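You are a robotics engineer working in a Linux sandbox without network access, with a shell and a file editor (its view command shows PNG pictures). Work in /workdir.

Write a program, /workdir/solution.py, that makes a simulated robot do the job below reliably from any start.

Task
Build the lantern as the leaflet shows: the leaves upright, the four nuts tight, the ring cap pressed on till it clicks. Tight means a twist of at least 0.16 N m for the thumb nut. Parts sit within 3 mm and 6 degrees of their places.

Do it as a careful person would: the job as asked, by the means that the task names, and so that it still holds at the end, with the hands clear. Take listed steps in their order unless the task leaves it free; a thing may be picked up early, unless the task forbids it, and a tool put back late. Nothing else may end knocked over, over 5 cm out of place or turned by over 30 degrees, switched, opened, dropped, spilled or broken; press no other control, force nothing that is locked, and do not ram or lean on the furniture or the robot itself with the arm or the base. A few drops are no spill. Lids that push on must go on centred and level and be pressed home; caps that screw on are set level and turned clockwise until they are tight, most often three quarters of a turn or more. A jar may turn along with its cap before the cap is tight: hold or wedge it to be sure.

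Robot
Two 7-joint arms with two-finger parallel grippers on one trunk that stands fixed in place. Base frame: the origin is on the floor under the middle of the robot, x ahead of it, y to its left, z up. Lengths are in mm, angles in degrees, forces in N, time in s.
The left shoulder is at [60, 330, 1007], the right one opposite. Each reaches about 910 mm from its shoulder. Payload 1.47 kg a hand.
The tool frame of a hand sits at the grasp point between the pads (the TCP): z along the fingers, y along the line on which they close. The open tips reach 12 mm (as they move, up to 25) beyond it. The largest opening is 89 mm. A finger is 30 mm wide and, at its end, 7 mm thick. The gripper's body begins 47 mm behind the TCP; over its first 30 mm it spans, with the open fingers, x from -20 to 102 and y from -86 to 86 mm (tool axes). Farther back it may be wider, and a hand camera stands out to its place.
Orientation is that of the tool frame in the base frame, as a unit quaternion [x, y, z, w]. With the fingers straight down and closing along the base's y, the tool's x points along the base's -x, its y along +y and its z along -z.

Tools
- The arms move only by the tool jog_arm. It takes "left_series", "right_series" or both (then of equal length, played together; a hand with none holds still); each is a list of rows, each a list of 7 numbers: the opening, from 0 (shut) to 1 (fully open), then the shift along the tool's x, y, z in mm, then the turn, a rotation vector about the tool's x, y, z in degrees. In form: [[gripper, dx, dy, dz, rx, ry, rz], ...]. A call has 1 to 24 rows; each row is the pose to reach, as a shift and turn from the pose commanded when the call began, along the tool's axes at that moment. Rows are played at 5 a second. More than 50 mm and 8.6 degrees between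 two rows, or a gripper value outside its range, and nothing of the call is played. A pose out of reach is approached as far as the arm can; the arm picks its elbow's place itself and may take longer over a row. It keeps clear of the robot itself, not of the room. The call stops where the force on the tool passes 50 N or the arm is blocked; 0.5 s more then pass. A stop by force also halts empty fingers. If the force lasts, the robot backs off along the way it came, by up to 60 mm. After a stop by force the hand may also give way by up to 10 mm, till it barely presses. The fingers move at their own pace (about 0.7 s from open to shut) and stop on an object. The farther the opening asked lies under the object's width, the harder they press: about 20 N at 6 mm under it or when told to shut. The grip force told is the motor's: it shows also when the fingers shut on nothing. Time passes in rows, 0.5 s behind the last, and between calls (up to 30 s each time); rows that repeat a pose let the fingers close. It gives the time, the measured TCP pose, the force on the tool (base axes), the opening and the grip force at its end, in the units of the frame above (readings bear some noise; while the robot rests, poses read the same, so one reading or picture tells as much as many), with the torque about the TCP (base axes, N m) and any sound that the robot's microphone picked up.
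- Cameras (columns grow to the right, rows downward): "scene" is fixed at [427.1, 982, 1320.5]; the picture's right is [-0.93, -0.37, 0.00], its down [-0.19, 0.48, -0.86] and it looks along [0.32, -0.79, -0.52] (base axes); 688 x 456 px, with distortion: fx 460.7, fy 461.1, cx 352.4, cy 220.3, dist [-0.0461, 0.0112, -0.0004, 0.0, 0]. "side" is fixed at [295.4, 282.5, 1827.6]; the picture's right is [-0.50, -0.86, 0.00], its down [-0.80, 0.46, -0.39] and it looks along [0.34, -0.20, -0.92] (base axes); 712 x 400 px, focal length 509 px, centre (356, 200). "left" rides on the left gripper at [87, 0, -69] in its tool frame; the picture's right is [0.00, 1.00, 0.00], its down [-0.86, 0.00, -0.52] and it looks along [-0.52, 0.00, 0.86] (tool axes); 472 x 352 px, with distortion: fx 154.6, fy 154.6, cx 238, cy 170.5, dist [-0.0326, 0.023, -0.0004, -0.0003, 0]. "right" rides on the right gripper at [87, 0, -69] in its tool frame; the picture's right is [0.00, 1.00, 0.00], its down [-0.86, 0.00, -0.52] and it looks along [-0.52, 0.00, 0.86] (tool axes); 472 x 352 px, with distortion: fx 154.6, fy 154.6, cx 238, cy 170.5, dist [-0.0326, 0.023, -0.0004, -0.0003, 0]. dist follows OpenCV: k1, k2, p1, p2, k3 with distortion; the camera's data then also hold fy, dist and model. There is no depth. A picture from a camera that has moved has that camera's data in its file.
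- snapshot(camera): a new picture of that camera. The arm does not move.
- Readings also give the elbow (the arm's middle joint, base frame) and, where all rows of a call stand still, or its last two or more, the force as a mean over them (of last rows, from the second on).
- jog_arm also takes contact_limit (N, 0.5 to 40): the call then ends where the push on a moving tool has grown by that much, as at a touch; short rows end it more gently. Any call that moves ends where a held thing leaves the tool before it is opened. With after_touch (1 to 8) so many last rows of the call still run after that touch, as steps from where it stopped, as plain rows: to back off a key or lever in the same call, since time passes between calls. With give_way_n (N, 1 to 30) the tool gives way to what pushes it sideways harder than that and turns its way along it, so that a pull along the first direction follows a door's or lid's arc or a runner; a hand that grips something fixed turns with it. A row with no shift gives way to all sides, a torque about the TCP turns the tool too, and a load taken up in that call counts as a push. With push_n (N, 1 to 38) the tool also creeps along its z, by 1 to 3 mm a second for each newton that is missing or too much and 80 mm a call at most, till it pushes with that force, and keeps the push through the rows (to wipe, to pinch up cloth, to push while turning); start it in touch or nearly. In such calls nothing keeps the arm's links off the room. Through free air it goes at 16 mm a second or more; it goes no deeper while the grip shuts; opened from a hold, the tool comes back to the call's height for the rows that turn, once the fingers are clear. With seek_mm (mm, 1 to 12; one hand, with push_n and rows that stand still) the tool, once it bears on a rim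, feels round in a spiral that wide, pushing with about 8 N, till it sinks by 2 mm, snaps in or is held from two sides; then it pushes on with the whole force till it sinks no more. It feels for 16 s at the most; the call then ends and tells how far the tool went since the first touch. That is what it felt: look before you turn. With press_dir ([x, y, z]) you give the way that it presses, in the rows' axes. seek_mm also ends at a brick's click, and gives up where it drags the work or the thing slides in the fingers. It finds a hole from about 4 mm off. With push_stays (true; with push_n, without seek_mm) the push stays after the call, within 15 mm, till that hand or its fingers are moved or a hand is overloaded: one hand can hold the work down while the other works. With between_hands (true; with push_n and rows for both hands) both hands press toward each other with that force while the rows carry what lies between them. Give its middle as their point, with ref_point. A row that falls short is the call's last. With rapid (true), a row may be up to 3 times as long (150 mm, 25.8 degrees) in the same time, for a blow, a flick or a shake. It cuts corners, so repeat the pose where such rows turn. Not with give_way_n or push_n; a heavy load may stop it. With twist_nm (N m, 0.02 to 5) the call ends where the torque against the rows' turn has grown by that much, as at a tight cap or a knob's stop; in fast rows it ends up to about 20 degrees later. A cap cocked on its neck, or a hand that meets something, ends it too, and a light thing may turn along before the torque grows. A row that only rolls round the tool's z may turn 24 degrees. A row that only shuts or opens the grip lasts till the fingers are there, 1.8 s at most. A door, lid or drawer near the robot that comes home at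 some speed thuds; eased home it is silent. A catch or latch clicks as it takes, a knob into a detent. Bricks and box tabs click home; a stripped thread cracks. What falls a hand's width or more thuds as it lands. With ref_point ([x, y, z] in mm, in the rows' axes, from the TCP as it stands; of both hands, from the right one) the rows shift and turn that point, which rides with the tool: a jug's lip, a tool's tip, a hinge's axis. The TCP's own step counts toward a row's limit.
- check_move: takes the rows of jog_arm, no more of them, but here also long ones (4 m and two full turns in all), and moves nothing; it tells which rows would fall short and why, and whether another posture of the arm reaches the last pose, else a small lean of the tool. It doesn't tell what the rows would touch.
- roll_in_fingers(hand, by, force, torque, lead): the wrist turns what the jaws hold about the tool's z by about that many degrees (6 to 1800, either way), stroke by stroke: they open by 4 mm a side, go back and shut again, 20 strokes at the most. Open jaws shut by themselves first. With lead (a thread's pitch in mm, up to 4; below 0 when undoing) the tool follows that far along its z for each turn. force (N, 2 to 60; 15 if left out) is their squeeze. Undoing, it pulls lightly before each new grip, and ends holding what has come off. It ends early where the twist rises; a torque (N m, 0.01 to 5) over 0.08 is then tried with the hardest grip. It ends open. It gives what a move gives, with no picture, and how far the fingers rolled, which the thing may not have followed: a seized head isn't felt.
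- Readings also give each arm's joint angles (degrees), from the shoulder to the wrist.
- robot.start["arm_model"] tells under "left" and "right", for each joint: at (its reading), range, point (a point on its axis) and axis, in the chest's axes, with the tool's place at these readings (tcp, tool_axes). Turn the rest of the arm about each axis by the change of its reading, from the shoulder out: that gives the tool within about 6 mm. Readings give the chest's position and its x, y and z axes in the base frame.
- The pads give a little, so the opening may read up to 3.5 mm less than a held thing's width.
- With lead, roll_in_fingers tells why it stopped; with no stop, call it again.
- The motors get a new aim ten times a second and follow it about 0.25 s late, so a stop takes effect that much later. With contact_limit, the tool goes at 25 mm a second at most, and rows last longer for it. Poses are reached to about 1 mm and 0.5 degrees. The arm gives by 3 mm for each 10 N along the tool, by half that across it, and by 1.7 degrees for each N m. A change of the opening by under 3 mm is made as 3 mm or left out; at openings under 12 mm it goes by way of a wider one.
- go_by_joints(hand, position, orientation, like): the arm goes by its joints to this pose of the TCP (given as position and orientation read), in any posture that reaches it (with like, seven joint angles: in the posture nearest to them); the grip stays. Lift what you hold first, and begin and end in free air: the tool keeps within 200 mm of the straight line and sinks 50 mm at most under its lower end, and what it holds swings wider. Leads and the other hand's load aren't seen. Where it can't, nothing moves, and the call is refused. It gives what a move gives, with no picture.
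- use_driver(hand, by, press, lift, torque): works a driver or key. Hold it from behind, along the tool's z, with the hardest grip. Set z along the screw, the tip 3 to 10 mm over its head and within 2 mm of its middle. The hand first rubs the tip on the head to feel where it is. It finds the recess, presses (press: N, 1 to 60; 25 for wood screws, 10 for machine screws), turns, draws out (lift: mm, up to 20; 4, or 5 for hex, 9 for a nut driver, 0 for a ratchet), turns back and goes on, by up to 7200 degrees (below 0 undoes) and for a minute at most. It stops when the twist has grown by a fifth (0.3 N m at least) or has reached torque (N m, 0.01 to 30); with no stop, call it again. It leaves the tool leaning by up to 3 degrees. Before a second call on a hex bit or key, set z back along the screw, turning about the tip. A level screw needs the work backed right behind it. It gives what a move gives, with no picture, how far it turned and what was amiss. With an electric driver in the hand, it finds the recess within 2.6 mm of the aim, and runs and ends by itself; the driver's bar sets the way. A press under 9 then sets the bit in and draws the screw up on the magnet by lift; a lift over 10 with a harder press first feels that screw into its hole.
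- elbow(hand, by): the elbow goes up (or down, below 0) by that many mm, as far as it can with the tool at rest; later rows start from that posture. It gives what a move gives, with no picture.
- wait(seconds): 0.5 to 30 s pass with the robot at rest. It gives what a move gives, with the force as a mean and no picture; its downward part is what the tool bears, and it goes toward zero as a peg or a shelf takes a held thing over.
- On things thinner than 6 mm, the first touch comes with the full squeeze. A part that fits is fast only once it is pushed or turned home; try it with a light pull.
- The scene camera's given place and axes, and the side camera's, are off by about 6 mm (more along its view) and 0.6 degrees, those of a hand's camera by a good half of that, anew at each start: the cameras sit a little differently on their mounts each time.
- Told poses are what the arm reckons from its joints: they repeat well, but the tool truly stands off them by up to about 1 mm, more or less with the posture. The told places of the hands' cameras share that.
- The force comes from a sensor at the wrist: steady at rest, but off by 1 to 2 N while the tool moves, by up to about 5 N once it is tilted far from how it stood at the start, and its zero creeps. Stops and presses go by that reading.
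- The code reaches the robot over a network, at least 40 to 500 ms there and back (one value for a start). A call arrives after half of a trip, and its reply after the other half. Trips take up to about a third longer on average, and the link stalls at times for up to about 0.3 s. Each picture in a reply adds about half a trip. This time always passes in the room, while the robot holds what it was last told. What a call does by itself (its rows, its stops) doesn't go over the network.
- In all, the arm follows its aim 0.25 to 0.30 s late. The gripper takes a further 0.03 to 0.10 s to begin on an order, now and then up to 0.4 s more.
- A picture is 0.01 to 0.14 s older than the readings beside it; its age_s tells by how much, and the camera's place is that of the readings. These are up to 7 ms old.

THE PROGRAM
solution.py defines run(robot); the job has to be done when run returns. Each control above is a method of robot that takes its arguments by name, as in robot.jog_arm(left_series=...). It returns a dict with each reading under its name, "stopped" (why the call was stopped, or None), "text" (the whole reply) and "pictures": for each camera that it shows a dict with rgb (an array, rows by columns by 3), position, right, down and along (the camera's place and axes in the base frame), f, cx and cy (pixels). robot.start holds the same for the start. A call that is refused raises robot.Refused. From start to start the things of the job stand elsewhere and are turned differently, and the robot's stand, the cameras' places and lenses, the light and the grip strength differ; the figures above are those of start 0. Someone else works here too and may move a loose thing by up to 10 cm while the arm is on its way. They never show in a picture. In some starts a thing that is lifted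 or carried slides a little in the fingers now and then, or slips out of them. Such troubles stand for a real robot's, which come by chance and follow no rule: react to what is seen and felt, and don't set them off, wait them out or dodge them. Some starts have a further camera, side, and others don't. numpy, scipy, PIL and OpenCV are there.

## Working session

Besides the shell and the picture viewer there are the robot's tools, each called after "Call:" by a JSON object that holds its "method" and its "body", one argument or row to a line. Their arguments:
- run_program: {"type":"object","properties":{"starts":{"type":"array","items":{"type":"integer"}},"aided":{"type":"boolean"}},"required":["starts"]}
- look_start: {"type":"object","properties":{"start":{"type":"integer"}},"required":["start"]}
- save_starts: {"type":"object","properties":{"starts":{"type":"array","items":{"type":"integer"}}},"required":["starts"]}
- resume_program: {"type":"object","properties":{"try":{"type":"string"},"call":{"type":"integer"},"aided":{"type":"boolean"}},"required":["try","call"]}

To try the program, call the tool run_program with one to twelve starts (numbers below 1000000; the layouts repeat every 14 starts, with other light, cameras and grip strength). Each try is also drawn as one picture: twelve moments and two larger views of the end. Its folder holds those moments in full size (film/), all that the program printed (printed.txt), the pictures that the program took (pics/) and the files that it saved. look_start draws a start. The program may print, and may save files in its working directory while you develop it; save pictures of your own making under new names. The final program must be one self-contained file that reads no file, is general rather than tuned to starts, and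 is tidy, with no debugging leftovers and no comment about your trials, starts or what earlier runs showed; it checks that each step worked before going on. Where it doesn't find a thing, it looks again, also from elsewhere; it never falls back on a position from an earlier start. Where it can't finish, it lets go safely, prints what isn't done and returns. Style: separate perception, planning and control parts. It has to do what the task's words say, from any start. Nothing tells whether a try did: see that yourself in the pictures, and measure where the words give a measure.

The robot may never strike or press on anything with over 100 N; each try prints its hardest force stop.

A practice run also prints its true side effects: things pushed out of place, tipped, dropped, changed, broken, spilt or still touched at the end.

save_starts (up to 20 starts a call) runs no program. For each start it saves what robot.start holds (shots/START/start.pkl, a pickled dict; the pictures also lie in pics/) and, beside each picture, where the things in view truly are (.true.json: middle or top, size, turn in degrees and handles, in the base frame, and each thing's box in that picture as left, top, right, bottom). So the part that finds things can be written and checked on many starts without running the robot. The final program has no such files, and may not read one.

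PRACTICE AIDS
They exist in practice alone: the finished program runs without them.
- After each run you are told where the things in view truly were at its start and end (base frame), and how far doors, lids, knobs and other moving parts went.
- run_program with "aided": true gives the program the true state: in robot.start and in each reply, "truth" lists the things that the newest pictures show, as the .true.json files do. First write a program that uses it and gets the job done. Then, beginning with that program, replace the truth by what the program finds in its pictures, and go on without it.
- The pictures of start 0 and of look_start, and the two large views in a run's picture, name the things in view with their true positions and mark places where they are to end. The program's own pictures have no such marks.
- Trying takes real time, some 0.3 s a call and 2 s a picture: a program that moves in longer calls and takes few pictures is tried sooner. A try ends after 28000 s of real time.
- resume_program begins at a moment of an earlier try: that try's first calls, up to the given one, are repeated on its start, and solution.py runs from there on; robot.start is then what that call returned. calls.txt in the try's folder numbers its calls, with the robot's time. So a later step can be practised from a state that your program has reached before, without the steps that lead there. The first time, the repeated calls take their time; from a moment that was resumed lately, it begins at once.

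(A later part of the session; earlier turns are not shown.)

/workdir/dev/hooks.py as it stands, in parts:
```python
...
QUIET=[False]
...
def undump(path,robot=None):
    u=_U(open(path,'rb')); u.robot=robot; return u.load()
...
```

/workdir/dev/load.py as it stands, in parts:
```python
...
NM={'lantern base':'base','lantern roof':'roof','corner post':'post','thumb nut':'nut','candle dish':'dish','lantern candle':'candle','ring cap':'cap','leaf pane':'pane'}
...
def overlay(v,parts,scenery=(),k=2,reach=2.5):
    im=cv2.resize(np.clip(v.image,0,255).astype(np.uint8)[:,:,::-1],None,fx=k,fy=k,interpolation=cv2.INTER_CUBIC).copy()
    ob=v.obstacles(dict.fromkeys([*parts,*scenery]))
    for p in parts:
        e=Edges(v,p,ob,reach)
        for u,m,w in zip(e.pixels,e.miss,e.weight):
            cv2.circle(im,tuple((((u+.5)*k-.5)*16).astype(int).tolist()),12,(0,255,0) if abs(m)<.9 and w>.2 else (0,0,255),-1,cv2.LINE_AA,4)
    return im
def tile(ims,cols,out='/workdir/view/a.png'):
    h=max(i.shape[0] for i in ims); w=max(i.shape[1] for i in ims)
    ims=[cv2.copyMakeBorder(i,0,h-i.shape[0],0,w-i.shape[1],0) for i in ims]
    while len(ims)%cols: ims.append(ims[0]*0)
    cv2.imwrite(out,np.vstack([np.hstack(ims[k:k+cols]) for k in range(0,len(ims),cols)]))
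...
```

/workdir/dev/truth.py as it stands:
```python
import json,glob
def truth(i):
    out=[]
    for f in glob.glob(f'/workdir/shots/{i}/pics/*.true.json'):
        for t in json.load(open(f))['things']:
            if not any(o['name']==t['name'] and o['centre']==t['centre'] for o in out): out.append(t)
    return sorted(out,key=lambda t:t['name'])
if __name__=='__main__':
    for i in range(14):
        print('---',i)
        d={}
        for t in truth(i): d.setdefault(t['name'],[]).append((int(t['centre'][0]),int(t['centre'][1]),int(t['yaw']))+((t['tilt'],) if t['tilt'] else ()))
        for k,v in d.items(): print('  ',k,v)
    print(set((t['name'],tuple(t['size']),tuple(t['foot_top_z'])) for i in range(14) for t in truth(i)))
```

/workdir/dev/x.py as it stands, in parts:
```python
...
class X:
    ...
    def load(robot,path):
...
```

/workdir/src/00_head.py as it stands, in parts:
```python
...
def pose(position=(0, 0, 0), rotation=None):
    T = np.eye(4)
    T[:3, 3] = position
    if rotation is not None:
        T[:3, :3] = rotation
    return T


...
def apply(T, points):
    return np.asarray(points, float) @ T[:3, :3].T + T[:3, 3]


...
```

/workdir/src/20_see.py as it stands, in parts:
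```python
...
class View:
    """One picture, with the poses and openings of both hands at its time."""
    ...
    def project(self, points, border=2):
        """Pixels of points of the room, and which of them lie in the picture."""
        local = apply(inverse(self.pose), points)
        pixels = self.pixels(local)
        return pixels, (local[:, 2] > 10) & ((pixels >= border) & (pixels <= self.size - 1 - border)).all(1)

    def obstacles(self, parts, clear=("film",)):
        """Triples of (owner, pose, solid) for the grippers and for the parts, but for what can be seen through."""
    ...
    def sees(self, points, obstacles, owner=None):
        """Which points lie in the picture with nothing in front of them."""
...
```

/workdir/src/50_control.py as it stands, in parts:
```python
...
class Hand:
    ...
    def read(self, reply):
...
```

```bash
cd /workdir && cat src/60_skills.py dev/hooks.py dev/ed.py dev/e_drop.py
```

```text
# ======================================================================================
# Control: taking, setting down and fitting parts
# ======================================================================================

NUT_TORQUES = (0.25, 0.25, 0.25, 0.25, 0.2)
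CAP_FORCE = 18.0
HEAVIER_THAN_A_PART = 1.7
NOTABLE_SLIDE = 2.0


def search_pattern(pitch=1.3):
    """Shifts round a point, the nearest first."""
    rings = ((1, range(0, 360, 60)), (np.sqrt(3), range(30, 360, 60)), (2.3, range(0, 360, 60)))
    return [radius * pitch * direction(heading) for radius, headings in rings for heading in headings]


def sink(hand, goal, entry):
    """Go straight down to a little below `goal`, slowly where a touch is likely. Gives the height over `goal`
    at which the load bears on something, or None."""
    heights = [hand.aim[2, 3] - goal[2, 3]]
    while heights[-1] > -10:
        slow = heights[-1] < 9 or -3 < heights[-1] - entry < 8
        heights.append(heights[-1] - (1.2 if slow else 5.0))
    if not hand.play([raised(goal, height) for height in heights], contact_limit=3.0)["stopped"]:
        return None
    hand.press(raised(goal, hand.at[2, 3] - goal[2, 3] - 2.0))
    return hand.at[2, 3] - goal[2, 3]


def feel_slide(hand, goal, fitting):
    """Touch the entry with the load, beside its seat. Gives how much lower the load hangs than was thought."""
    beside = (hand.aim @ hand.load.pose @ hand.load.own_axes())[:3, :2] @ fitting.aside
    entry = shifted(goal, (*beside[:2], fitting.entry))
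    hand.press(raised(entry, hand.aim[2, 3] - entry[2, 3]))
    free = hand.force
    for _ in range(4):
        slide = sink(hand, entry, 0)
        log('  feel', slide and round(slide, 1), hand.force - free)  # dev
        if slide is None or hand.force[2] > free[2] + 1.5:
            break
    hand.move(raised(hand.aim, 6), raised(entry, max(slide or 0, 0) + 12), step=4)
    return slide


def lower(hand, goal, fitting, probes):
    """Bring the load down till it rests on the seat that the tool's pose `goal` stands for. Where it is held up,
    it follows the slant that it bears on, or else tries up to `probes` places round about. Tells whether it sits."""
    goal = raised(goal, fitting.rests_at)
    hand.press(raised(goal, hand.aim[2, 3] - goal[2, 3]))
    free, pattern, offset, followed = hand.force, search_pattern()[:probes], np.zeros(3), 0
    while True:
        height = sink(hand, shifted(goal, offset), fitting.entry - fitting.rests_at)
        if height is None:
            return False
        push = hand.force - free
        sideways = np.hypot(push[0], push[1])
        log('  lower h %.1f' % height, 'push', push, 'offset', offset)  # dev
        if sideways > 0.45 * max(push[2], 0) + 0.6 and followed < (3 if height < fitting.play else 10):
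            offset, followed = offset + np.clip(0.2 * sideways, 0.5, 1.0) * unit(push * (1, 1, 0)), followed + 1
        elif push[2] < 1.5 and followed < 10:
            followed += 1
            continue
        elif height < fitting.play:
            return True
        elif pattern:
            offset = pattern.pop(0)
        else:
            return False
        hand.move(raised(hand.aim, 5), raised(shifted(goal, offset), height + 3), step=3)


def tighten(hand):
    """Screw the nut between the fingers down till it is tight. Gives the number of turns that this took."""
    rolled = 0
    for torque in NUT_TORQUES:
        angle, tight = hand.roll(1200, torque)
        rolled += angle
        if tight:
            log('  tight', torque, 'rolled', rolled)  # dev
            return rolled / 360
    raise Trouble("the nut doesn't get tight")


def click_on(hand, goal):
    """Press the cap down till it snaps on. If no snap was heard, a light pull tells whether it holds."""
    while not hand.heard_snap and hand.force[2] < CAP_FORCE and hand.aim[2, 3] > goal[2, 3] - 20:
        hand.press(raised(hand.aim, -2))
        show(hand, '  press %.1f' % (hand.at[2, 3] - goal[2, 3]))  # dev
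    if hand.heard_snap:
        return True
    hand.press(raised(hand.at, 3))
    show(hand, '  pull')  # dev
    return hand.force[2] < -2.5


class Handling:
    """What the hands do with the parts."""

    def __init__(self, rig):
        self.rig, self.scene = rig, rig.scene

    def grasp(self, arm, part, hold):
        """Look at a part once more from close by, and shut the fingers on it.
        Gives the hand, and the force that it read while it was empty."""
        hand, grip = self.rig.hands[self.rig.arms.index(arm)], GRIPS[part.kind]
        hand.opening = grip.opening
        self.rig.go_alone(hand, raised(part.pose @ hold, look_height(part)))
        view = self.rig.look(hand)
        keep(self, 'pre_' + part.kind, [view], part)  # dev
        if not confirm([view], part, self.scene.things(), SEEN_FROM_THE_GRIP[part.kind], (6, 3, 1.5, 1.5)):
            raise Trouble(f"the {part.kind} isn't where it was")
        goal = part.pose @ hold
        hand.ease(raised(goal, hand.aim[2, 3] - goal[2, 3]), goal)
        free, hand.heard_snap = hand.force, False
        hand.set_fingers(0)
        show(hand, '  shut')  # dev
        if not hand.holds(grip.width):
            self.let_go(hand, grip, look_height(part))
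            raise Trouble(f"the fingers missed the {part.kind}")
        return hand, free

    def pick(self, plan):
        """Take a part and lift it a little. If its rack comes along, put that down and work the part loose."""
        part = plan.part
        log('PICK', part.kind, part.xy, plan.arm.side, 'cost %.0f' % plan.cost, 'head %.0f -> %.0f' % (heading_of(part.pose @ plan.hold), heading_of(plan.goal @ plan.hold)), 'tilt %.0f' % (180 - lean_of(plan.hold)), 'to', plan.goal[:3, 3])  # dev
        hand, free = self.grasp(plan.arm, part, plan.hold)
        hand.take_up(part, plan.hold)
        grip, start = GRIPS[part.kind], hand.aim
        for _ in range(3):
            hand.move(raised(start, grip.lift), step=8)
            weight = free[2] - hand.force[2]
            log('  weight', part.kind, '%.2f' % weight)  # dev
            if weight < HEAVIER_THAN_A_PART or part.kind not in RACKED:
                return hand
            hand.move(start, step=4)
            hand.move(*(start @ part.pose @ upright(s, s, 0, 2 * s) @ plan.hold for s in (1, -1, 0.5, -0.5, 0)), step=1)
        self.let_go(hand, grip, look_height(part))
        raise Trouble(f"the {part.kind} is stuck in what it stands in")

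    def let_go(self, hand, grip, rise):
        """Open the fingers and go straight up."""
        hand.unload()
        hand.play([pose(hand.at[:3, 3], hand.aim[:3, :3])])
        hand.set_fingers(grip.opening)
        hand.move(hand.arm.within_reach(raised(hand.aim, rise)), step=20)

    def set_down(self, hand, where):
        """Stand the load on the table at the pose `where`."""
        part, goal = hand.load, where @ inverse(hand.load.pose)
        self.rig.go_alone(hand, raised(goal, ON_THE_TABLE.rise))
        if not lower(hand, goal, ON_THE_TABLE, 0):
            raise Trouble(f"the {part.kind} doesn't come to stand on the table")
        show(hand, '  set down %.1f' % (hand.at[2, 3] - goal[2, 3]))  # dev
        self.let_go(hand, GRIPS[part.kind], look_height(part))
        part.pose = pose((*part.xy, TABLE), where[:3, :3])

    def put_back(self, hand):
        """Stand the load on a free spot of the table; a pane goes back into its rack."""
        part, where = hand.load, hand.taken_from
        self.rig.park(self.rig.other(hand))
        if part.kind != "pane":
            for spot in itertools.islice(plan_set_down(hand.arm, self.rig.space(), part, where[:2, 3]), 8):
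                if self.rig.route(hand, raised(spot @ inverse(part.pose), ON_THE_TABLE.rise)):
                    return self.set_down(hand, spot)
            raise Trouble(f"there is no room to set the {part.kind} down")
        self.rig.travel(hand, hand.arm.within_reach(raised(where @ inverse(part.pose), IN_THE_RACK.rise)))
        goal = where @ inverse(part.pose)
        if not lower(hand, goal, IN_THE_RACK, 18):
            hand.move(raised(goal, IN_THE_RACK.rise), step=8)
            raise Trouble("the pane doesn't go back into its rack")
        self.let_go(hand, GRIPS["pane"], look_height(part))
        part.pose = where

    def carry(self, plan):
        self.set_down(self.pick(plan), plan.goal)

    def tow(self, arm, hold, tow):
        """Lift the base a little by one rod and draw it along the table."""
        base, grip = self.scene.lantern, GRIPS["base"]
        log('TOW', p6(base.pose), 'to', [p6(T) for T in tow.sites], arm.side, 'tilt %.0f' % (180 - lean_of(hold)))  # dev
        hand, _ = self.grasp(arm, base, hold)
        start, way = hand.aim, (tow.end - apply(base.pose, tow.rod)) * (1, 1, 0)
        try:
            hand.move(raised(start, grip.lift), step=2)
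            show(hand, '  lifted')  # dev
            hand.move(raised(shifted(start, way), grip.lift), step=8)
            show(hand, '  towed')  # dev
        finally:
            base.pose = towed(base.pose, tow.rod, apply(hand.at @ inverse(hold), tow.rod), np.mean(TRAILER_LENGTHS))
            hand.play(hand.steps([raised(hand.aim, start[2, 3] - hand.aim[2, 3])], 2))
            self.let_go(hand, grip, 70)

    def tool_at(self, load, seat):
        """The tool's pose with its load on a seat of the lantern. A nut is screwed on with the tool upright."""
        T = self.scene.lantern.pose @ seat @ inverse(load.pose)
        if load.kind == "nut":
            T = tool_pose((0, 0, 0), heading_of(T))
            T = shifted(T, (self.scene.lantern.pose @ seat)[:3, 3] - apply(T, load.pose[:3, 3]))
        return T

    def line_up(self, hand, watcher, seat, height, shaken=False):
        """Bring the load to a height over its seat, and see just how it sits in the fingers and where the
        lantern stands. Gives how well the pictures bear the load out."""
        hand.ease(hand.arm.within_reach(raised(self.tool_at(hand.load, seat), height)))
        own, watching = self.rig.look(hand), [self.rig.look(watcher)] if watcher else []
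        keep(self, 'gauge_' + hand.load.kind, [own] + watching, hand.load)  # dev
        load_backing, lantern_backing = self.scene.gauge(own, watching, hand.load, shaken)
        if lantern_backing < 0.4 and watcher:
            raise Trouble("the lantern isn't where it was")
        return load_backing

    def approach(self, hand, watcher, seat):
        """Line the load up over its seat by sight, and find by touch whether it has slid in the fingers."""
        part, fitting, as_taken = hand.load, FITTINGS[hand.load.kind], hand.load.pose
        hover, close = hover_height(part, fitting), fitting.entry + GRIPS[part.kind].depth + 8
        for height in (hover, close) if hover > close + 40 else (hover,):
            backing = self.line_up(hand, watcher, seat, height)
        if fitting.aside:
            slide = feel_slide(hand, self.tool_at(part, seat), fitting)
            if slide is None:
                raise Trouble(f"the {part.kind} meets nothing where its seat should be")
            part.pose = (as_taken if slide > NOTABLE_SLIDE else part.pose) @ pose(-slide * UP)
            if slide > NOTABLE_SLIDE:
                backing = self.line_up(hand, watcher, seat, fitting.entry + 16, shaken=True)
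        if backing < 0.2:
            raise Trouble(f"the {part.kind} doesn't sit in the fingers as it should")

    def seat_load(self, hand, seat):
        """Bring the load down on a seat of the lantern, with the other hand watching.
        Gives that hand, or None."""
        part, fitting = hand.load, FITTINGS[hand.load.kind]
        self.rig.go_alone(hand, hand.arm.within_reach(raised(self.tool_at(part, seat), hover_height(part, fitting))))
        target = raised(self.scene.lantern.pose @ seat, fitting.entry + part.shape.height / 4)[:3, 3]
        watcher = self.rig.post_watcher(hand, target)
        self.approach(hand, watcher, seat)
        for attempt, probes in enumerate((6, 18)):
            if attempt:
                watcher = self.rig.post_watcher(hand, target, elsewhere=True) or watcher
                self.line_up(hand, watcher, seat, fitting.entry + 16, shaken=True)
            goal = self.tool_at(part, seat)
            hand.ease(raised(goal, min(hand.aim[2, 3] - goal[2, 3], fitting.entry + 14)))
            if lower(hand, goal, fitting, probes):
                return watcher
            hand.move(raised(hand.aim, goal[2, 3] + fitting.entry + 16 - hand.aim[2, 3]), step=8)
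        raise Trouble(f"the {part.kind} doesn't go into its place")

    def secure(self, hand, seat, height, watcher=None):
        """Make the load fast, which rests that high over its seat, or let go of it and see that it stays there."""
        part = hand.load
        grip, rise = GRIPS[part.kind], look_height(part)
        if part.kind == "nut":
            self.rig.park(self.rig.other(hand))
            hand.unload()
            try:
                done = tighten(hand) * THREAD_PITCH > height - 2
            finally:
                self.let_go(hand, grip, rise)
                hand.unwind()
        elif part.kind == "cap":
            goal = self.tool_at(part, seat)
            if not click_on(hand, goal):
                hand.move(raised(goal, FITTINGS["cap"].rise), step=8)
                raise Trouble("the cap doesn't click on")
            self.let_go(hand, grip, rise)
            done = True
        else:
            self.let_go(hand, grip, rise)
            views = [self.rig.look(each) for each in (hand, watcher) if each]
            keep(self, 'done_' + part.kind, views, part, seat)  # dev
            done = self.scene.seen_on_seat(views, part, seat)
        if not done:
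            raise Trouble(f"the {part.kind} isn't fast in its place")
        log('MOUNTED', part.kind, 't', hand.reply['t'])  # dev
        self.scene.add_to_lantern(part, seat)
        self.rig.park(hand)

    def mount(self, plan):
        """Fetch a part and fit it on its seat."""
        seat, hand = inverse(self.scene.lantern.pose) @ plan.goal, self.pick(plan)
        watcher = self.seat_load(hand, seat)
        self.secure(hand, seat, FITTINGS[plan.part.kind].rests_at, watcher)

    def finish(self, part, seat):
        """Do what is still to be done to a part that was found on its seat."""
        log('FINISH', part.kind, p6(inverse(self.scene.lantern.pose @ seat) @ part.pose))  # dev
        if part.kind not in RESTS_AT:
            return self.scene.add_to_lantern(part, seat)
        goal = self.scene.lantern.pose @ seat
        plan = Planner(self.rig.arms, self.rig.planning_space(part), part).carry(goal, FITTINGS[part.kind])
        if not plan:
            raise Trouble(f"the {part.kind} can't be reached in its place")
        hand, _ = self.grasp(plan.arm, part, plan.hold)
        height, seat = part.pose[2, 3] - goal[2, 3], seat @ upright(0, 0, 0, yaw_of(part.pose) - yaw_of(goal))
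        hand.take_up(part, plan.hold)
        self.secure(hand, seat, height)

    def abandon(self, hand):
        """The last resort: lower the load where it is till it bears on something, and let go."""
        part = hand.load
        sink(hand, raised(hand.aim, TABLE - (hand.aim @ part.pose)[2, 3]), 0)
        self.let_go(hand, GRIPS[part.kind], look_height(part))


import pickle, time, sys, copyreg, io, traceback
np.set_printoptions(precision=2,suppress=True,linewidth=250)
LOG=open('log.txt','w') if not globals().get('OFFLINE') else sys.stdout
QUIET=[False]
def log(*a):
    if not QUIET[0]: print(*a,file=LOG,flush=True)
def show(h,tag=''):
    extra=[l[:200] for l in h.reply['text'].split('\n') if not l.startswith(('left_','right_','t:','chest','left joints','right joints'))]
    log(tag,h.side[0],'t',h.reply['t'],h.at[:3,3],'d',h.at[:3,3]-h.aim[:3,3],'F',h.force,'M',h.moment,'w',h.width,*extra)
def p6(T): return np.r_[T[:3,3],turn_vector(T)]
NM={'lantern base':'base','lantern roof':'roof','corner post':'post','thumb nut':'nut','candle dish':'dish','lantern candle':'candle','ring cap':'cap','leaf pane':'pane'}
def truth_of(replies,kind,near):
    ts=[t for r in replies for t in r.get('truth',[]) if NM.get(t['name'])==kind]
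    return min(ts,key=lambda t:np.linalg.norm(np.array(t['centre'])-near),default=None)
def tline(replies,part,T):
    c=apply(T,(0,0,part.shape.height/2 if part.kind!='base' else 81.5)); t=truth_of(replies,part.kind,c)
    if not t: return '%s ?'%part.kind
    per={'base':90,'roof':90,'post':360,'pane':180,'cap':180}.get(part.kind)
    return '%s est-true %s yaw %s tilt %s foot %s'%(part.kind,(c-t['centre'])[:3 if part.kind!='base' else 2].round(1),per and round(wrap(yaw_of(T)-t['yaw'],per),1),t['tilt'],t['foot_top_z'][0])
class _P(pickle.Pickler):
    """Pickles the program's own classes by name, and leaves out the robot."""
    def persistent_id(self,o):
        if isinstance(o,type) and globals().get(o.__name__) is o and o.__module__==Part.__module__: return ('class',o.__name__)
        if o is self.robot: return ('robot',)
class _U(pickle.Unpickler):
    def persistent_load(self,k): return globals()[k[1]] if k[0]=='class' else self.robot
def dump(o,path,robot):
    p=_P(open(path,'wb'),2); p.robot=robot or object(); p.dump(o)
def undump(path,robot=None):
    u=_U(open(path,'rb')); u.robot=robot; return u.load()
COUNT=[0,0]
def keep(hd,tag,views,part,seat=None):
    COUNT[0]+=1; rs=[v.reply for v in views]
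    dump(dict(scene=hd.scene,part=part,seat=seat,views=[(v.camera,v.reply['pictures'][v.camera.name],v.tools,v.openings) for v in views],truth=[r.get('truth') for r in rs]),'v%03d_%s.pkl'%(COUNT[0],tag),hd.rig.robot)
    T=hd.scene.lantern.pose@seat if seat is not None else part.pose_in(views[0].tools)
    log('  v%03d'%COUNT[0],tag,*([tline(rs,part,T)]+([tline(rs,hd.scene.lantern,hd.scene.lantern.pose)] if tag[:3]!='pre' else []) if 'truth' in rs[0] else []))
def stock_log(job,views):
    COUNT[0]+=1; rs=[v.reply for v in views]
    dump(dict(scene=job.scene,views=[(v.camera,v.reply['pictures'][v.camera.name],v.tools,v.openings) for v in views]),'v%03d_stock.pkl'%COUNT[0],job.robot)
    if 'truth' in rs[0]: log('  v%03d'%COUNT[0],' | '.join(tline(rs,p,p.pose).replace('est-true ','').split(' tilt')[0].replace(' yaw None','') for p in [job.scene.lantern]+job.scene.loose))
def checkpoint(job,name,args):
    COUNT[1]+=1; t=job.robot.wait(seconds=0.5)['t']
    for h in job.rig.hands: h.reply={k:v for k,v in h.reply.items() if k not in ('pictures','truth')}
    for v in job.survey: v.maps={}
    sv=job.survey; job.survey=[(v.camera,v.reply['pictures'][v.camera.name],v.tools,v.openings) for v in sv] if len(job.studied)<8 and job.scene.open_seats['pane'] else sv and [None]
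    dump(job,'c%02d.pkl'%COUNT[1],job.robot); job.survey=sv; log('== c%02d'%COUNT[1],name,args,'t',t)
_run=run
def run(robot):
    try: _run(robot)
    except Exception: log(traceback.format_exc()); raise
def sub(path, *pairs):
    path='/workdir/src/'+path if path[0]!='/' else path
    s=open(path).read()
    for a,b in pairs:
        assert s.count(a)==1,(path,s.count(a),a)
        s=s.replace(a,b)
    open(path,'w').write(s)
def cut(path,a,b,new):
    path='/workdir/src/'+path if path[0]!='/' else path
    s=open(path).read(); i=s.index(a); j=s.index(b,i) if b else len(s); open(path,'w').write(s[:i]+new+s[j:])

def drop_on_way(hand,poses,k):
    hand.play(poses[:max(k-3,0)]) if k>3 else None
    batch=poses[max(k-3,0):k+2]; back=inverse(hand.aim); n=min(k,3); op=GRIPS[hand.load.kind].opening
    rows=[[0 if i<n else op/FULL_OPENING,*(back@T)[:3,3].tolist(),*turn_vector(back@T).tolist()] for i,T in enumerate(batch)]
    hand.read(hand.robot.jog_arm(**{hand.side+'_series':rows})); hand.aim=hand.at; hand.opening=op
def run(robot):
    job=Job(robot); rig,sc,hd=job.rig,job.scene,job.handling; rng=np.random.default_rng(int(abs(robot.start['left_position'][0])*10+abs(robot.start['pictures']['left']['rgb']).sum()))
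    try:
        for hand in rig.hands: hand.swing_to(hand.arm.park)
        job.take_stock(); lost=[]
        for kind in ('post','pane','nut','candle','cap','nut'):
            try:
                plan=None; parts=sc.supply(kind)
                for part in [parts[i] for i in rng.permutation(len(parts))]:
                    pl=Planner(rig.arms,rig.planning_space(part),part)
                    for _ in range(12):
                        plan=plan or pl.carry(upright(rng.uniform(560,620),rng.uniform(0,150),TABLE+215,rng.uniform(0,360)),Fitting(0,10,90))
                    if plan: break
                if not plan: continue
                hand=hd.pick(plan); route=rig.route(hand,hand.arm.within_reach(plan.goal@plan.hold),(10,2))[0]
                poses=hand.steps(route,42.0); k=min(int(rng.integers(1,10) if kind=='pane' else rng.integers(4,11)),len(poses)-2)
                drop_on_way(hand,poses,k)
                log('DROP',kind,k,hand.at[:3,3]); lost.append((kind,hand.at[:3,3])); sc.loose.remove(hand.load); hand.load=None; rig.park(hand)
            except Trouble as e:
                log('TROUBLE',kind,e)
                for h in rig.hands:
                    if h.load: sc.loose.remove(h.load); h.load=None
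                job.clear_hands()
        views=rig.survey(); T={}
        pack=lambda vs:[(v.camera,v.reply['pictures'][v.camera.name],v.tools,v.openings) for v in vs]
        close=[rig.look_round(np.array([*xyz[:2],TABLE+20]),3,rig.hands) for k,xyz in lost[:2]]
        job.clear_hands()
        tr={tuple(np.round(t['centre'],-1))+(t['name'],):t for v in views+sum(close,[]) for t in v.reply['truth']}
        dump(dict(scene=sc,views=pack(views),close=[pack(c) for c in close],lost=lost,truth=list(tr.values())),'drops.pkl',robot)
        job.survey=[]; checkpoint(job,'dropped',())
    except Exception: log(traceback.format_exc()); raise
```

```bash
cd /workdir && cat dev/drops.py dev/load.py dev/t_search.py; grep -h "watcher" runs/018_start*/log.txt | wc -l; for f in runs/018_start*/log.txt; do awk '/^PICK/{k=$2} /watcher/{if(k=="pane"||k=="post"){d=($2-$5)*3.14159/180; s=sin(d); if(s<0)s=-s; printf "%s:%.2f ", k, s}}' $f; echo; done
```

```text
exec(open('/workdir/dev/load.py').read())
QUIET[0]=True
def drops(s):
    d=undump(f'/workdir/runs/017_start{s}/drops.pkl'); d['views']=[View(*v) for v in d['views']]; d['close']=[[View(*v) for v in c] for c in d['close']]
    d['true']=[]; sc=d['scene']
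    for t in d['truth']:
        k=NM.get(t['name'])
        if k and k!='base' and not any(p.kind==k and np.linalg.norm(apply(p.pose,(0,0,p.shape.height/2))-t['centre'])<12 for p in sc.loose) and not any(u['name']==t['name'] and np.linalg.norm(np.subtract(u['centre'],t['centre']))<5 for u in d['true']): d['true'].append(t)
    return d
def around_px(v,c,half=55,k=2,parts=(),scenery=()):
    im=overlay(v,list(parts),scenery,k); u=(v.project(np.array([c]))[0][0]*k).astype(int)
    im=cv2.copyMakeBorder(im,900,900,900,900,0); return im[900+u[1]-half*k:900+u[1]+half*k,900+u[0]-half*k:900+u[0]+half*k].copy()
def best_view(vs,c):
    ok=[v for v in vs if v.project(np.array([c]),30)[1][0] and v.sees(np.array([c]),v.obstacles([]))[0]]
    return min(ok or vs,key=lambda v:np.linalg.norm(v.pose[:3,3]-c))
if __name__=='__main__':
    ims=[]
    for s in (42,44,47,51,52):
        d=drops(s); vs=d['views']+sum(d['close'],[])
        for t in d['true']:
            if t['centre'][2]<700: continue
            im=around_px(best_view(vs,t['centre']),t['centre'],45); cv2.putText(im,'%d %s %d z%d'%(s,NM[t['name']],t['tilt'],t['centre'][2]-740),(2,12),0,0.45,(255,0,0),1); ims.append(im)
    tile(ims,9)
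import sys,pickle,glob,time
sys.path.insert(0,'/workdir/dev')
for f in sorted(glob.glob('/workdir/src/[0-9]*.py')): exec(compile(open(f).read(),f,'exec'))
OFFLINE=True
exec(open('/workdir/dev/hooks.py').read())
from truth import truth
np.set_printoptions(precision=2,suppress=True,linewidth=200)
MOUNT=pose((87,0,-69),np.array([[0,1,0],[-0.8554,0,-0.518],[-0.518,0,0.8554]]).T)
NM={'lantern base':'base','lantern roof':'roof','corner post':'post','thumb nut':'nut','candle dish':'dish','lantern candle':'candle','ring cap':'cap','leaf pane':'pane'}
def true_parts(s): return [Part(NM[t['name']],upright(*t['centre'][:2],t['foot_top_z'][0],t['yaw'])) for t in truth(s%14)]
def survey_views(s,run='004'):
    cams={n:Camera(n) for n in ('left','right','scene')}; vs=[]
    for side,pic in pickle.load(open(f'/workdir/runs/{run}_start{s}/survey.pkl','rb')):
        vs.append(View(cams[side],pic,{side:told_pose(pic)@inverse(MOUNT)} if side!='scene' else {},{side:88.8}))
    for c in cams.values(): learn_table_tint(c,[v for v in vs if v.camera is c])
    return vs
def overlay(v,parts,scenery=(),k=2,reach=2.5):
    im=cv2.resize(np.clip(v.image,0,255).astype(np.uint8)[:,:,::-1],None,fx=k,fy=k,interpolation=cv2.INTER_CUBIC).copy()
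    ob=v.obstacles(dict.fromkeys([*parts,*scenery]))
    for p in parts:
        e=Edges(v,p,ob,reach)
        for u,m,w in zip(e.pixels,e.miss,e.weight):
            cv2.circle(im,tuple((((u+.5)*k-.5)*16).astype(int).tolist()),12,(0,255,0) if abs(m)<.9 and w>.2 else (0,0,255),-1,cv2.LINE_AA,4)
    return im
def tile(ims,cols,out='/workdir/view/a.png'):
    h=max(i.shape[0] for i in ims); w=max(i.shape[1] for i in ims)
    ims=[cv2.copyMakeBorder(i,0,h-i.shape[0],0,w-i.shape[1],0) for i in ims]
    while len(ims)%cols: ims.append(ims[0]*0)
    cv2.imwrite(out,np.vstack([np.hstack(ims[k:k+cols]) for k in range(0,len(ims),cols)]))
g8=lambda m: cv2.cvtColor(np.clip(m*255,0,255).astype(np.uint8),cv2.COLOR_GRAY2BGR)
def load_views(path):
    d=undump(path); d['views']=[View(*v) for v in d['views']]; return d
exec(open('/workdir/dev/drops.py').read().split("if __name__")[0])
def say(*a): print(*a,flush=True)
def seen_log():
    out=[]
    def lg(*a):
        if a[0]=='  sighting': out.append('%s %s'%(a[2].round(0)[:5].astype(int).tolist(),a[3]))
    globals()['log']=lg; return out
mode=sys.argv[1]
if mode=='drops':
  for s in map(int,sys.argv[2:]):
    d=drops(s); sc=d['scene']; vs=d['views']
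    say('#',s)
    for kind in filter(sc.lacking,SEARCH_ORDER):
        out=seen_log(); n=len(sc.loose); t0=time.time(); sc.search(vs,kind)
        say(kind,'%.0fs'%(time.time()-t0),'TRUE',[(np.round(t['centre']).astype(int).tolist(),t['tilt'],t['foot_top_z'][0]) for t in d['true'] if NM[t['name']]==kind])
        say('   found',[(p6(p.pose).round(0)[:5].astype(int).tolist()) for p in sc.loose[n:]]); say('   ',out[:5])
else:
  for a in sys.argv[2:]:
    run,n=a.split(':'); d=load_views(glob.glob('/workdir/runs/%s/v%03d_*'%(run.replace('/','_start'),int(n)))[0]); sc,vs=d['scene'],d['views']
    say('#',a,len(vs),{k:sc.lacking(k) for k in SEATS if sc.lacking(k)},'next',sc.next_kind())
    kinds=[k for k in SEARCH_ORDER if sc.lacking(k)] or [sc.next_kind()]
    for kind in kinds:
        gone=[] if sc.lacking(kind) else sc.supply(kind)[-1:]
        for p in gone: sc.loose.remove(p)
        out=seen_log(); n=len(sc.loose); t0=time.time(); sc.search(vs,kind)
        say(kind,'%.0fs'%(time.time()-t0),'removed',[p6(p.pose).round(0)[:3] for p in gone],'found',[(p6(p.pose).round(0)[:5].astype(int).tolist()) for p in sc.loose[n:]]); say('   ',out[:5])
98
post:0.99 post:0.41 post:0.99 
post:0.96 post:0.96 post:0.29 post:0.53 pane:0.22 pane:0.97 pane:0.97 pane:0.47 
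post:0.97 post:0.97 post:0.71 post:0.97 pane:0.26 pane:0.00 
post:0.91 post:0.64 post:0.91 post:0.91 pane:0.42 pane:0.94 pane:0.94 pane:0.77 
post:0.94 post:0.09 post:0.94 post:0.99 pane:0.78 pane:0.93 pane:0.93 pane:0.99 
post:0.98 post:0.45 post:0.95 post:0.98 pane:0.95 pane:0.89 pane:0.95 pane:0.74 
post:0.95 post:0.74 post:0.53 post:0.96 
post:0.91 post:0.93 post:0.16 post:0.93 pane:0.81 pane:0.91 pane:0.91 pane:0.93 
```

```bash
cd /workdir && cp -r src dev/old/src_v5 && cat > dev/drops.py <<'EOF'
exec(open('/workdir/dev/load.py').read())
QUIET[0]=True
ALL=(42,44,47,51,52,70,71,72,73,74,75,76,77,79,81)
def drops(s):
    d=undump(glob.glob(f'/workdir/runs/*_start{s}/drops.pkl')[-1]); d['views']=[View(*v) for v in d['views']]; d['close']=[[View(*v) for v in c] for c in d['close']]
    d['true']=[]; sc=d['scene']
    for t in d['truth']:
        k=NM.get(t['name'])
        if k and k!='base' and not any(p.kind==k and np.linalg.norm(apply(p.pose,(0,0,p.shape.height/2))-t['centre'])<12 for p in sc.loose) and not any(u['name']==t['name'] and np.linalg.norm(np.subtract(u['centre'],t['centre']))<5 for u in d['true']): d['true'].append(t)
    return d
def around_px(v,c,half=55,k=2,parts=(),scenery=()):
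    im=overlay(v,list(parts),scenery,k); u=(v.project(np.array([c]))[0][0]*k).astype(int)
    im=cv2.copyMakeBorder(im,900,900,900,900,0); return im[900+u[1]-half*k:900+u[1]+half*k,900+u[0]-half*k:900+u[0]+half*k].copy()
def best_view(vs,c):
    ok=[v for v in vs if v.project(np.array([c]),30)[1][0] and v.sees(np.array([c]),v.obstacles([]))[0]]
    return min(ok or vs,key=lambda v:np.linalg.norm(v.pose[:3,3]-c))
if __name__=='__main__':
    ims=[]; kinds=sys.argv[1].split(','); half,k=int(sys.argv[2]),int(sys.argv[3])
    for s in ALL:
        d=drops(s); vs=d['views']+sum(d['close'],[])
        for t in d['true']:
            if t['centre'][2]<700 or NM[t['name']] not in kinds: continue
            if t['tilt']<3 and abs(t['foot_top_z'][0]-740)<1: continue
            im=around_px(best_view(vs,t['centre']),t['centre'],half,k); cv2.putText(im,'%d %s %d z%d'%(s,NM[t['name']],t['tilt'],t['centre'][2]-740),(2,12),0,0.45,(255,0,0),1); ims.append(im)
            print(s,NM[t['name']],np.round(t['centre']),'tilt',t['tilt'],'yaw',t['yaw'],t['foot_top_z'],'lost at',[x.round(0) for kk,x in d['lost'] if kk==NM[t['name']]])
    tile(ims,int(sys.argv[4]))
EOF
export OMP_NUM_THREADS=1; python3 dev/drops.py post,pane 65 2 6
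```

```text
42 post [ 619. -273.  770.] tilt 90 yaw 22.0 [758.0, 782.0] lost at [array([ 601., -188., 1069.])]
42 post [ 572. -321.  808.] tilt 0 yaw 68.0 [746.0, 871.0] lost at [array([ 601., -188., 1069.])]
42 pane [552.   7. 751.] tilt 84 yaw 78.0 [740.0, 762.0] lost at [array([ 659.,  295., 1064.]), array([ 626.,   44., 1067.])]
44 post [ 615. -279.  813.] tilt 0 yaw 117.0 [750.0, 875.0] lost at [array([ 590.,   35., 1074.]), array([ 613., -254., 1071.])]
44 pane [713. 191. 763.] tilt 77 yaw -21.0 [740.0, 785.0] lost at [array([ 638.,  169., 1066.]), array([ 608.,  248., 1064.])]
47 post [ 743. -244.  757.] tilt 95 yaw 49.0 [740.0, 774.0] lost at [array([ 620., -186., 1072.]), array([ 642., -133., 1072.])]
47 pane [557. 204. 741.] tilt 90 yaw -13.0 [740.0, 743.0] lost at [array([ 576.,   66., 1066.]), array([ 598.,  248., 1067.])]
47 post [ 618. -285.  765.] tilt 81 yaw -5.0 [740.0, 789.0] lost at [array([ 620., -186., 1072.]), array([ 642., -133., 1072.])]
51 post [ 676. -124.  813.] tilt 0 yaw 142.0 [750.0, 875.0] lost at [array([ 668.,  -95., 1073.]), array([ 687.,  -10., 1070.])]
51 pane [637. 292. 762.] tilt 84 yaw -10.0 [752.0, 772.0] lost at [array([ 655.,  398., 1064.]), array([ 659.,  328., 1064.])]
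51 post [591. -25. 752.] tilt 90 yaw -99.0 [740.0, 764.0] lost at [array([ 668.,  -95., 1073.]), array([ 687.,  -10., 1070.])]
51 pane [644. 256. 762.] tilt 84 yaw -12.0 [752.0, 772.0] lost at [array([ 655.,  398., 1064.]), array([ 659.,  328., 1064.])]
52 post [ 758. -154.  758.] tilt 95 yaw 179.0 [740.0, 776.0] lost at [array([ 630., -148., 1071.]), array([ 646., -101., 1071.])]
52 pane [655. 319. 821.] tilt 3 yaw 5.0 [762.0, 881.0] lost at [array([ 644.,  293., 1064.]), array([ 635.,  235., 1064.])]
52 post [ 655. -172.  813.] tilt 0 yaw 114.0 [750.0, 875.0] lost at [array([ 630., -148., 1071.]), array([ 646., -101., 1071.])]
52 pane [649. 232. 810.] tilt 37 yaw 3.0 [761.0, 858.0] lost at [array([ 644.,  293., 1064.]), array([ 635.,  235., 1064.])]
70 pane [686. 357. 813.] tilt 10 yaw -3.0 [746.0, 880.0] lost at [array([ 692.,  355., 1065.])]
70 post [ 640. -349.  820.] tilt 0 yaw 61.0 [758.0, 883.0] lost at [array([ 639., -352., 1050.])]
71 post [ 823. -246.  752.] tilt 90 yaw 22.0 [740.0, 764.0] lost at [array([ 754., -214., 1072.])]
71 pane [744. 422. 813.] tilt 10 yaw 2.0 [746.0, 880.0] lost at [array([ 725.,  415., 1066.])]
72 pane [677. 321. 821.] tilt 7 yaw 9.0 [762.0, 880.0] lost at [array([ 662.,  294., 1063.])]
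72 post [ 643. -435.  770.] tilt 90 yaw -20.0 [758.0, 782.0] lost at [array([ 639., -326., 1073.])]
73 post [ 690. -382.  820.] tilt 0 yaw 79.0 [758.0, 883.0] lost at [array([ 688., -382., 1069.])]
73 pane [680. 138. 757.] tilt 82 yaw -1.0 [740.0, 774.0] lost at [array([ 660.,  160., 1066.])]
74 post [ 644. -421.  770.] tilt 90 yaw 123.0 [758.0, 782.0] lost at [array([ 686., -366., 1073.])]
74 pane [644. 206. 805.] tilt 0 yaw -11.0 [746.0, 865.0] lost at [array([ 643.,  204., 1019.])]
75 post [ 710. -372.  815.] tilt 8 yaw 54.0 [751.0, 879.0] lost at [array([ 690., -326., 1073.])]
75 pane [583. 296. 813.] tilt 10 yaw -6.0 [746.0, 880.0] lost at [array([ 588.,  273., 1065.])]
76 pane [671. 520. 813.] tilt 10 yaw 32.0 [746.0, 880.0] lost at [array([679., 523., 997.])]
76 post [ 735. -227.  764.] tilt 101 yaw 95.0 [740.0, 788.0] lost at [array([ 678., -232., 1048.])]
77 post [ 736. -199.  763.] tilt 100 yaw -122.0 [740.0, 787.0] lost at [array([ 716., -263., 1072.])]
79 post [ 742. -278.  775.] tilt 90 yaw 51.0 [758.0, 791.0] lost at [array([ 692., -223., 1073.])]
79 pane [672. 496. 805.] tilt 0 yaw 0.0 [746.0, 865.0] lost at [array([672., 496., 973.])]
81 post [614. -26. 752.] tilt 90 yaw -166.0 [740.0, 764.0] lost at [array([ 606.,  -76., 1072.])]
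81 pane [739. 401. 813.] tilt 25 yaw -11.0 [759.0, 868.0] lost at [array([ 731.,  375., 1066.])]
```

View /workdir/view/a.png

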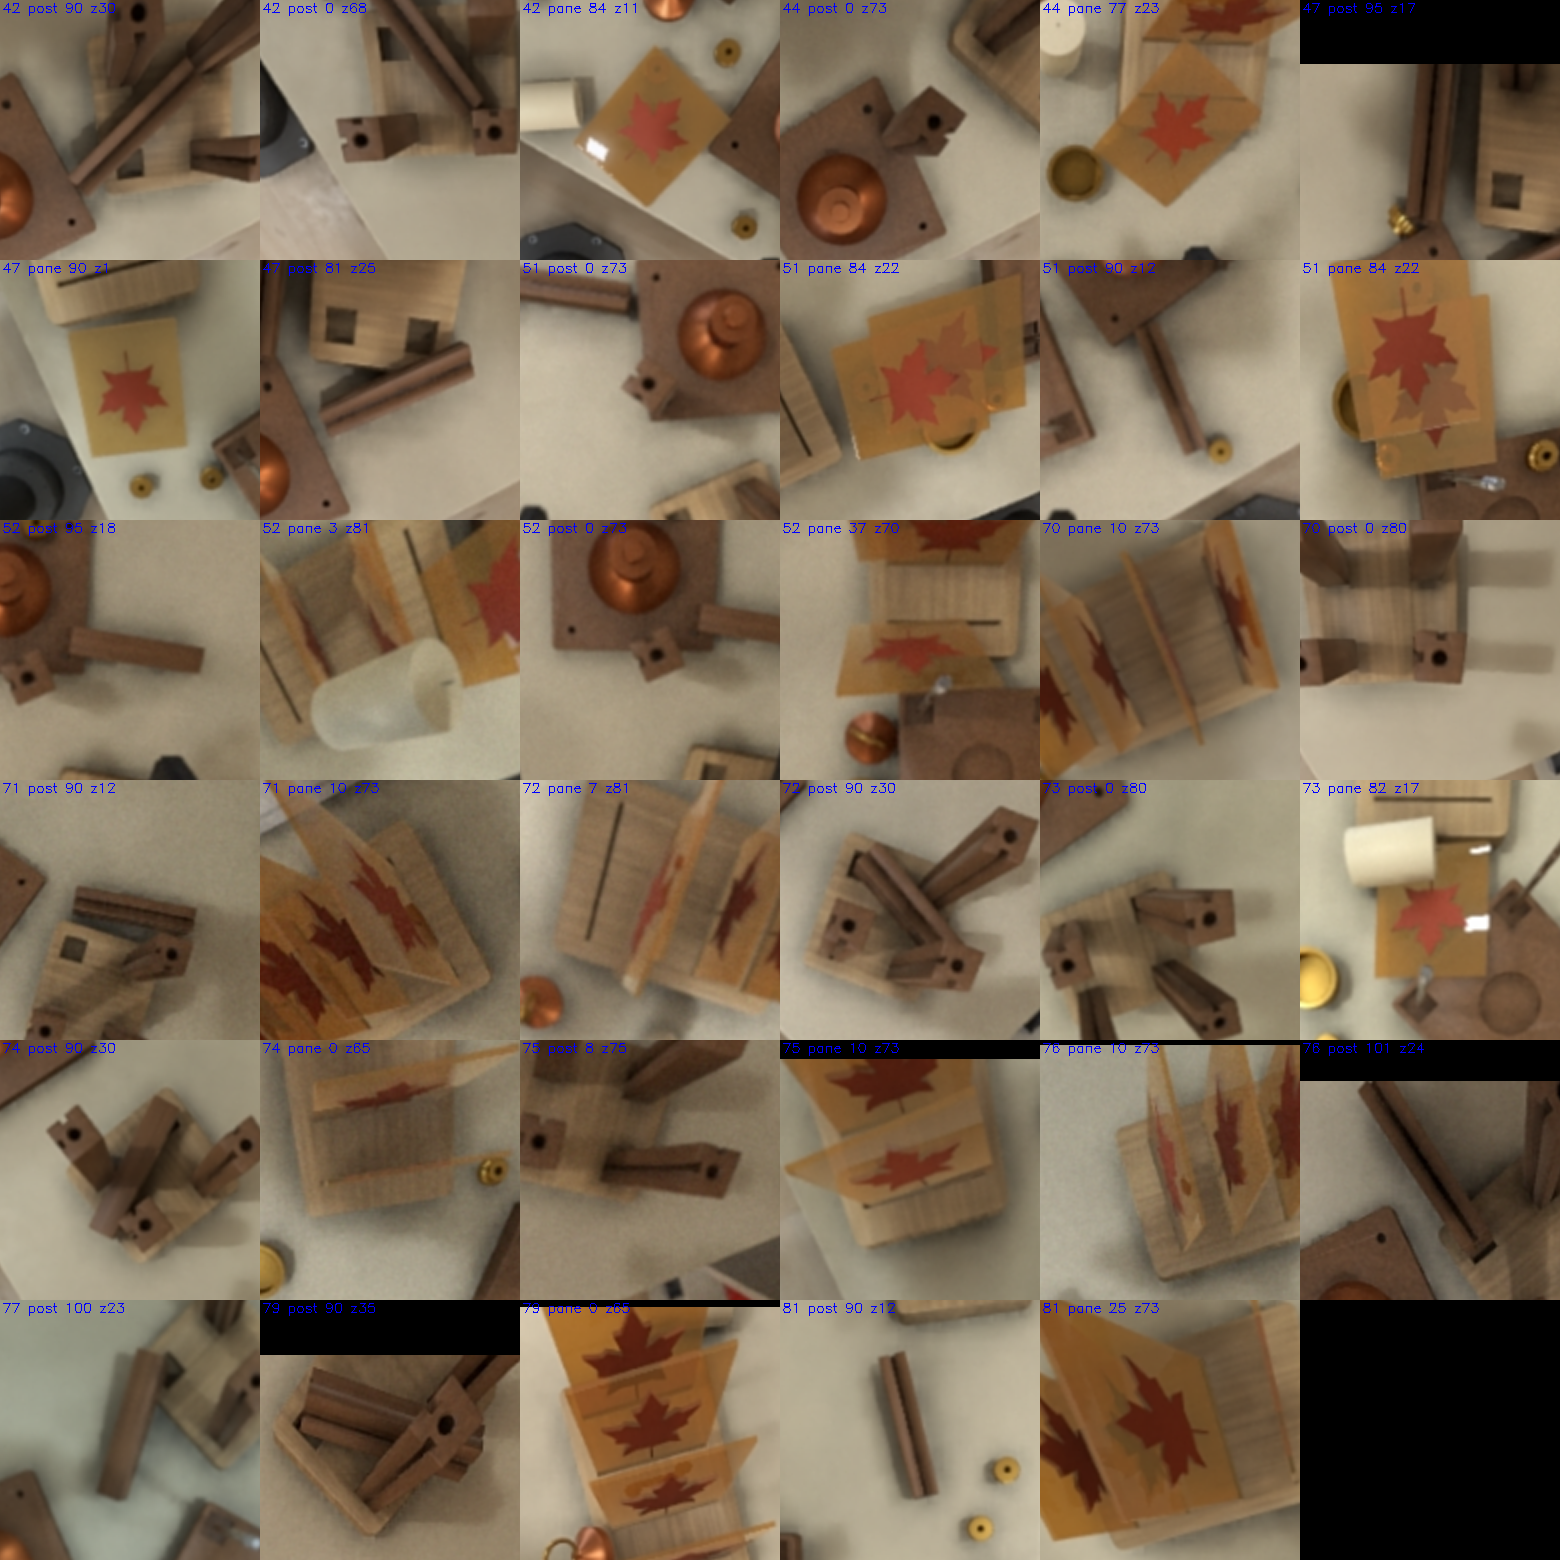

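```bash
cd /workdir && export OMP_NUM_THREADS=1; python3 dev/drops.py nut,cap,candle,dish,roof 26 4 7
```

```text
42 candle [518. 110. 761.] tilt 90 yaw -146.0 [734.0, 788.0] lost at [array([ 598.,   48., 1017.])]
44 cap [547. 265. 753.] tilt 117 yaw 150.0 [717.0, 789.0] lost at [array([579., 269., 982.])]
47 candle [565. 529. 761.] tilt 90 yaw 173.0 [732.0, 790.0] lost at [array([ 566.,  434., 1016.])]
47 cap [597. 419. 789.] tilt 0 yaw 170.0 [762.0, 817.0] lost at [array([592., 402., 980.])]
51 nut [596. 223. 747.] tilt 180 yaw -109.0 [740.0, 755.0] lost at [array([607., 205., 984.]), array([613., 179., 984.])]
51 nut [716. 180. 769.] tilt 180 yaw -101.0 [762.0, 777.0] lost at [array([607., 205., 984.]), array([613., 179., 984.])]
52 candle [636. 337. 889.] tilt 47 yaw 180.0 [847.0, 931.0] lost at [array([ 641.,  298., 1016.])]
52 nut [667. -46. 758.] tilt 0 yaw 135.0 [750.0, 765.0] lost at [array([647., -28., 986.]), array([ 573., -183.,  984.]), array([603.,  32., 983.])]
70 candle [506.  85. 761.] tilt 90 yaw -99.0 [732.0, 789.0] lost at [array([ 598.,   68., 1017.])]
70 cap [771. 168. 755.] tilt 114 yaw 80.0 [714.0, 796.0] lost at [array([679., 139., 979.])]
71 nut [727. 318. 751.] tilt 90 yaw -70.0 [740.0, 763.0] lost at [array([587., 290., 984.]), array([562., 109., 984.])]
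71 nut [589. 282. 747.] tilt 180 yaw -125.0 [740.0, 755.0] lost at [array([587., 290., 984.]), array([562., 109., 984.])]
73 candle [650. 179. 770.] tilt 82 yaw -89.0 [742.0, 798.0] lost at [array([ 598.,  146., 1016.])]
74 candle [769. 458. 761.] tilt 90 yaw 95.0 [733.0, 789.0] lost at [array([ 700.,  430., 1017.])]
74 nut [745. 171. 747.] tilt 180 yaw 96.0 [740.0, 755.0] lost at [array([610.,  27., 960.]), array([ 746., -203.,  987.])]
75 cap [572. 606. 758.] tilt 106 yaw 174.0 [719.0, 797.0] lost at [array([611., 519., 980.])]
76 candle [532. 576. 761.] tilt 90 yaw 144.0 [737.0, 785.0] lost at [array([ 567.,  437., 1016.])]
77 candle [755. 303. 761.] tilt 90 yaw -169.0 [732.0, 791.0] lost at [array([767., 239., 970.])]
79 candle [739. 614. 761.] tilt 90 yaw 80.0 [739.0, 783.0] lost at [array([ 660.,  617., 1016.])]
79 cap [582. 431. 776.] tilt 46 yaw 61.0 [733.0, 820.0] lost at [array([561., 428., 981.])]
81 nut [643. 322. 751.] tilt 90 yaw 0.0 [736.0, 766.0] lost at [array([548.,  64., 960.]), array([590., 128., 983.])]
```

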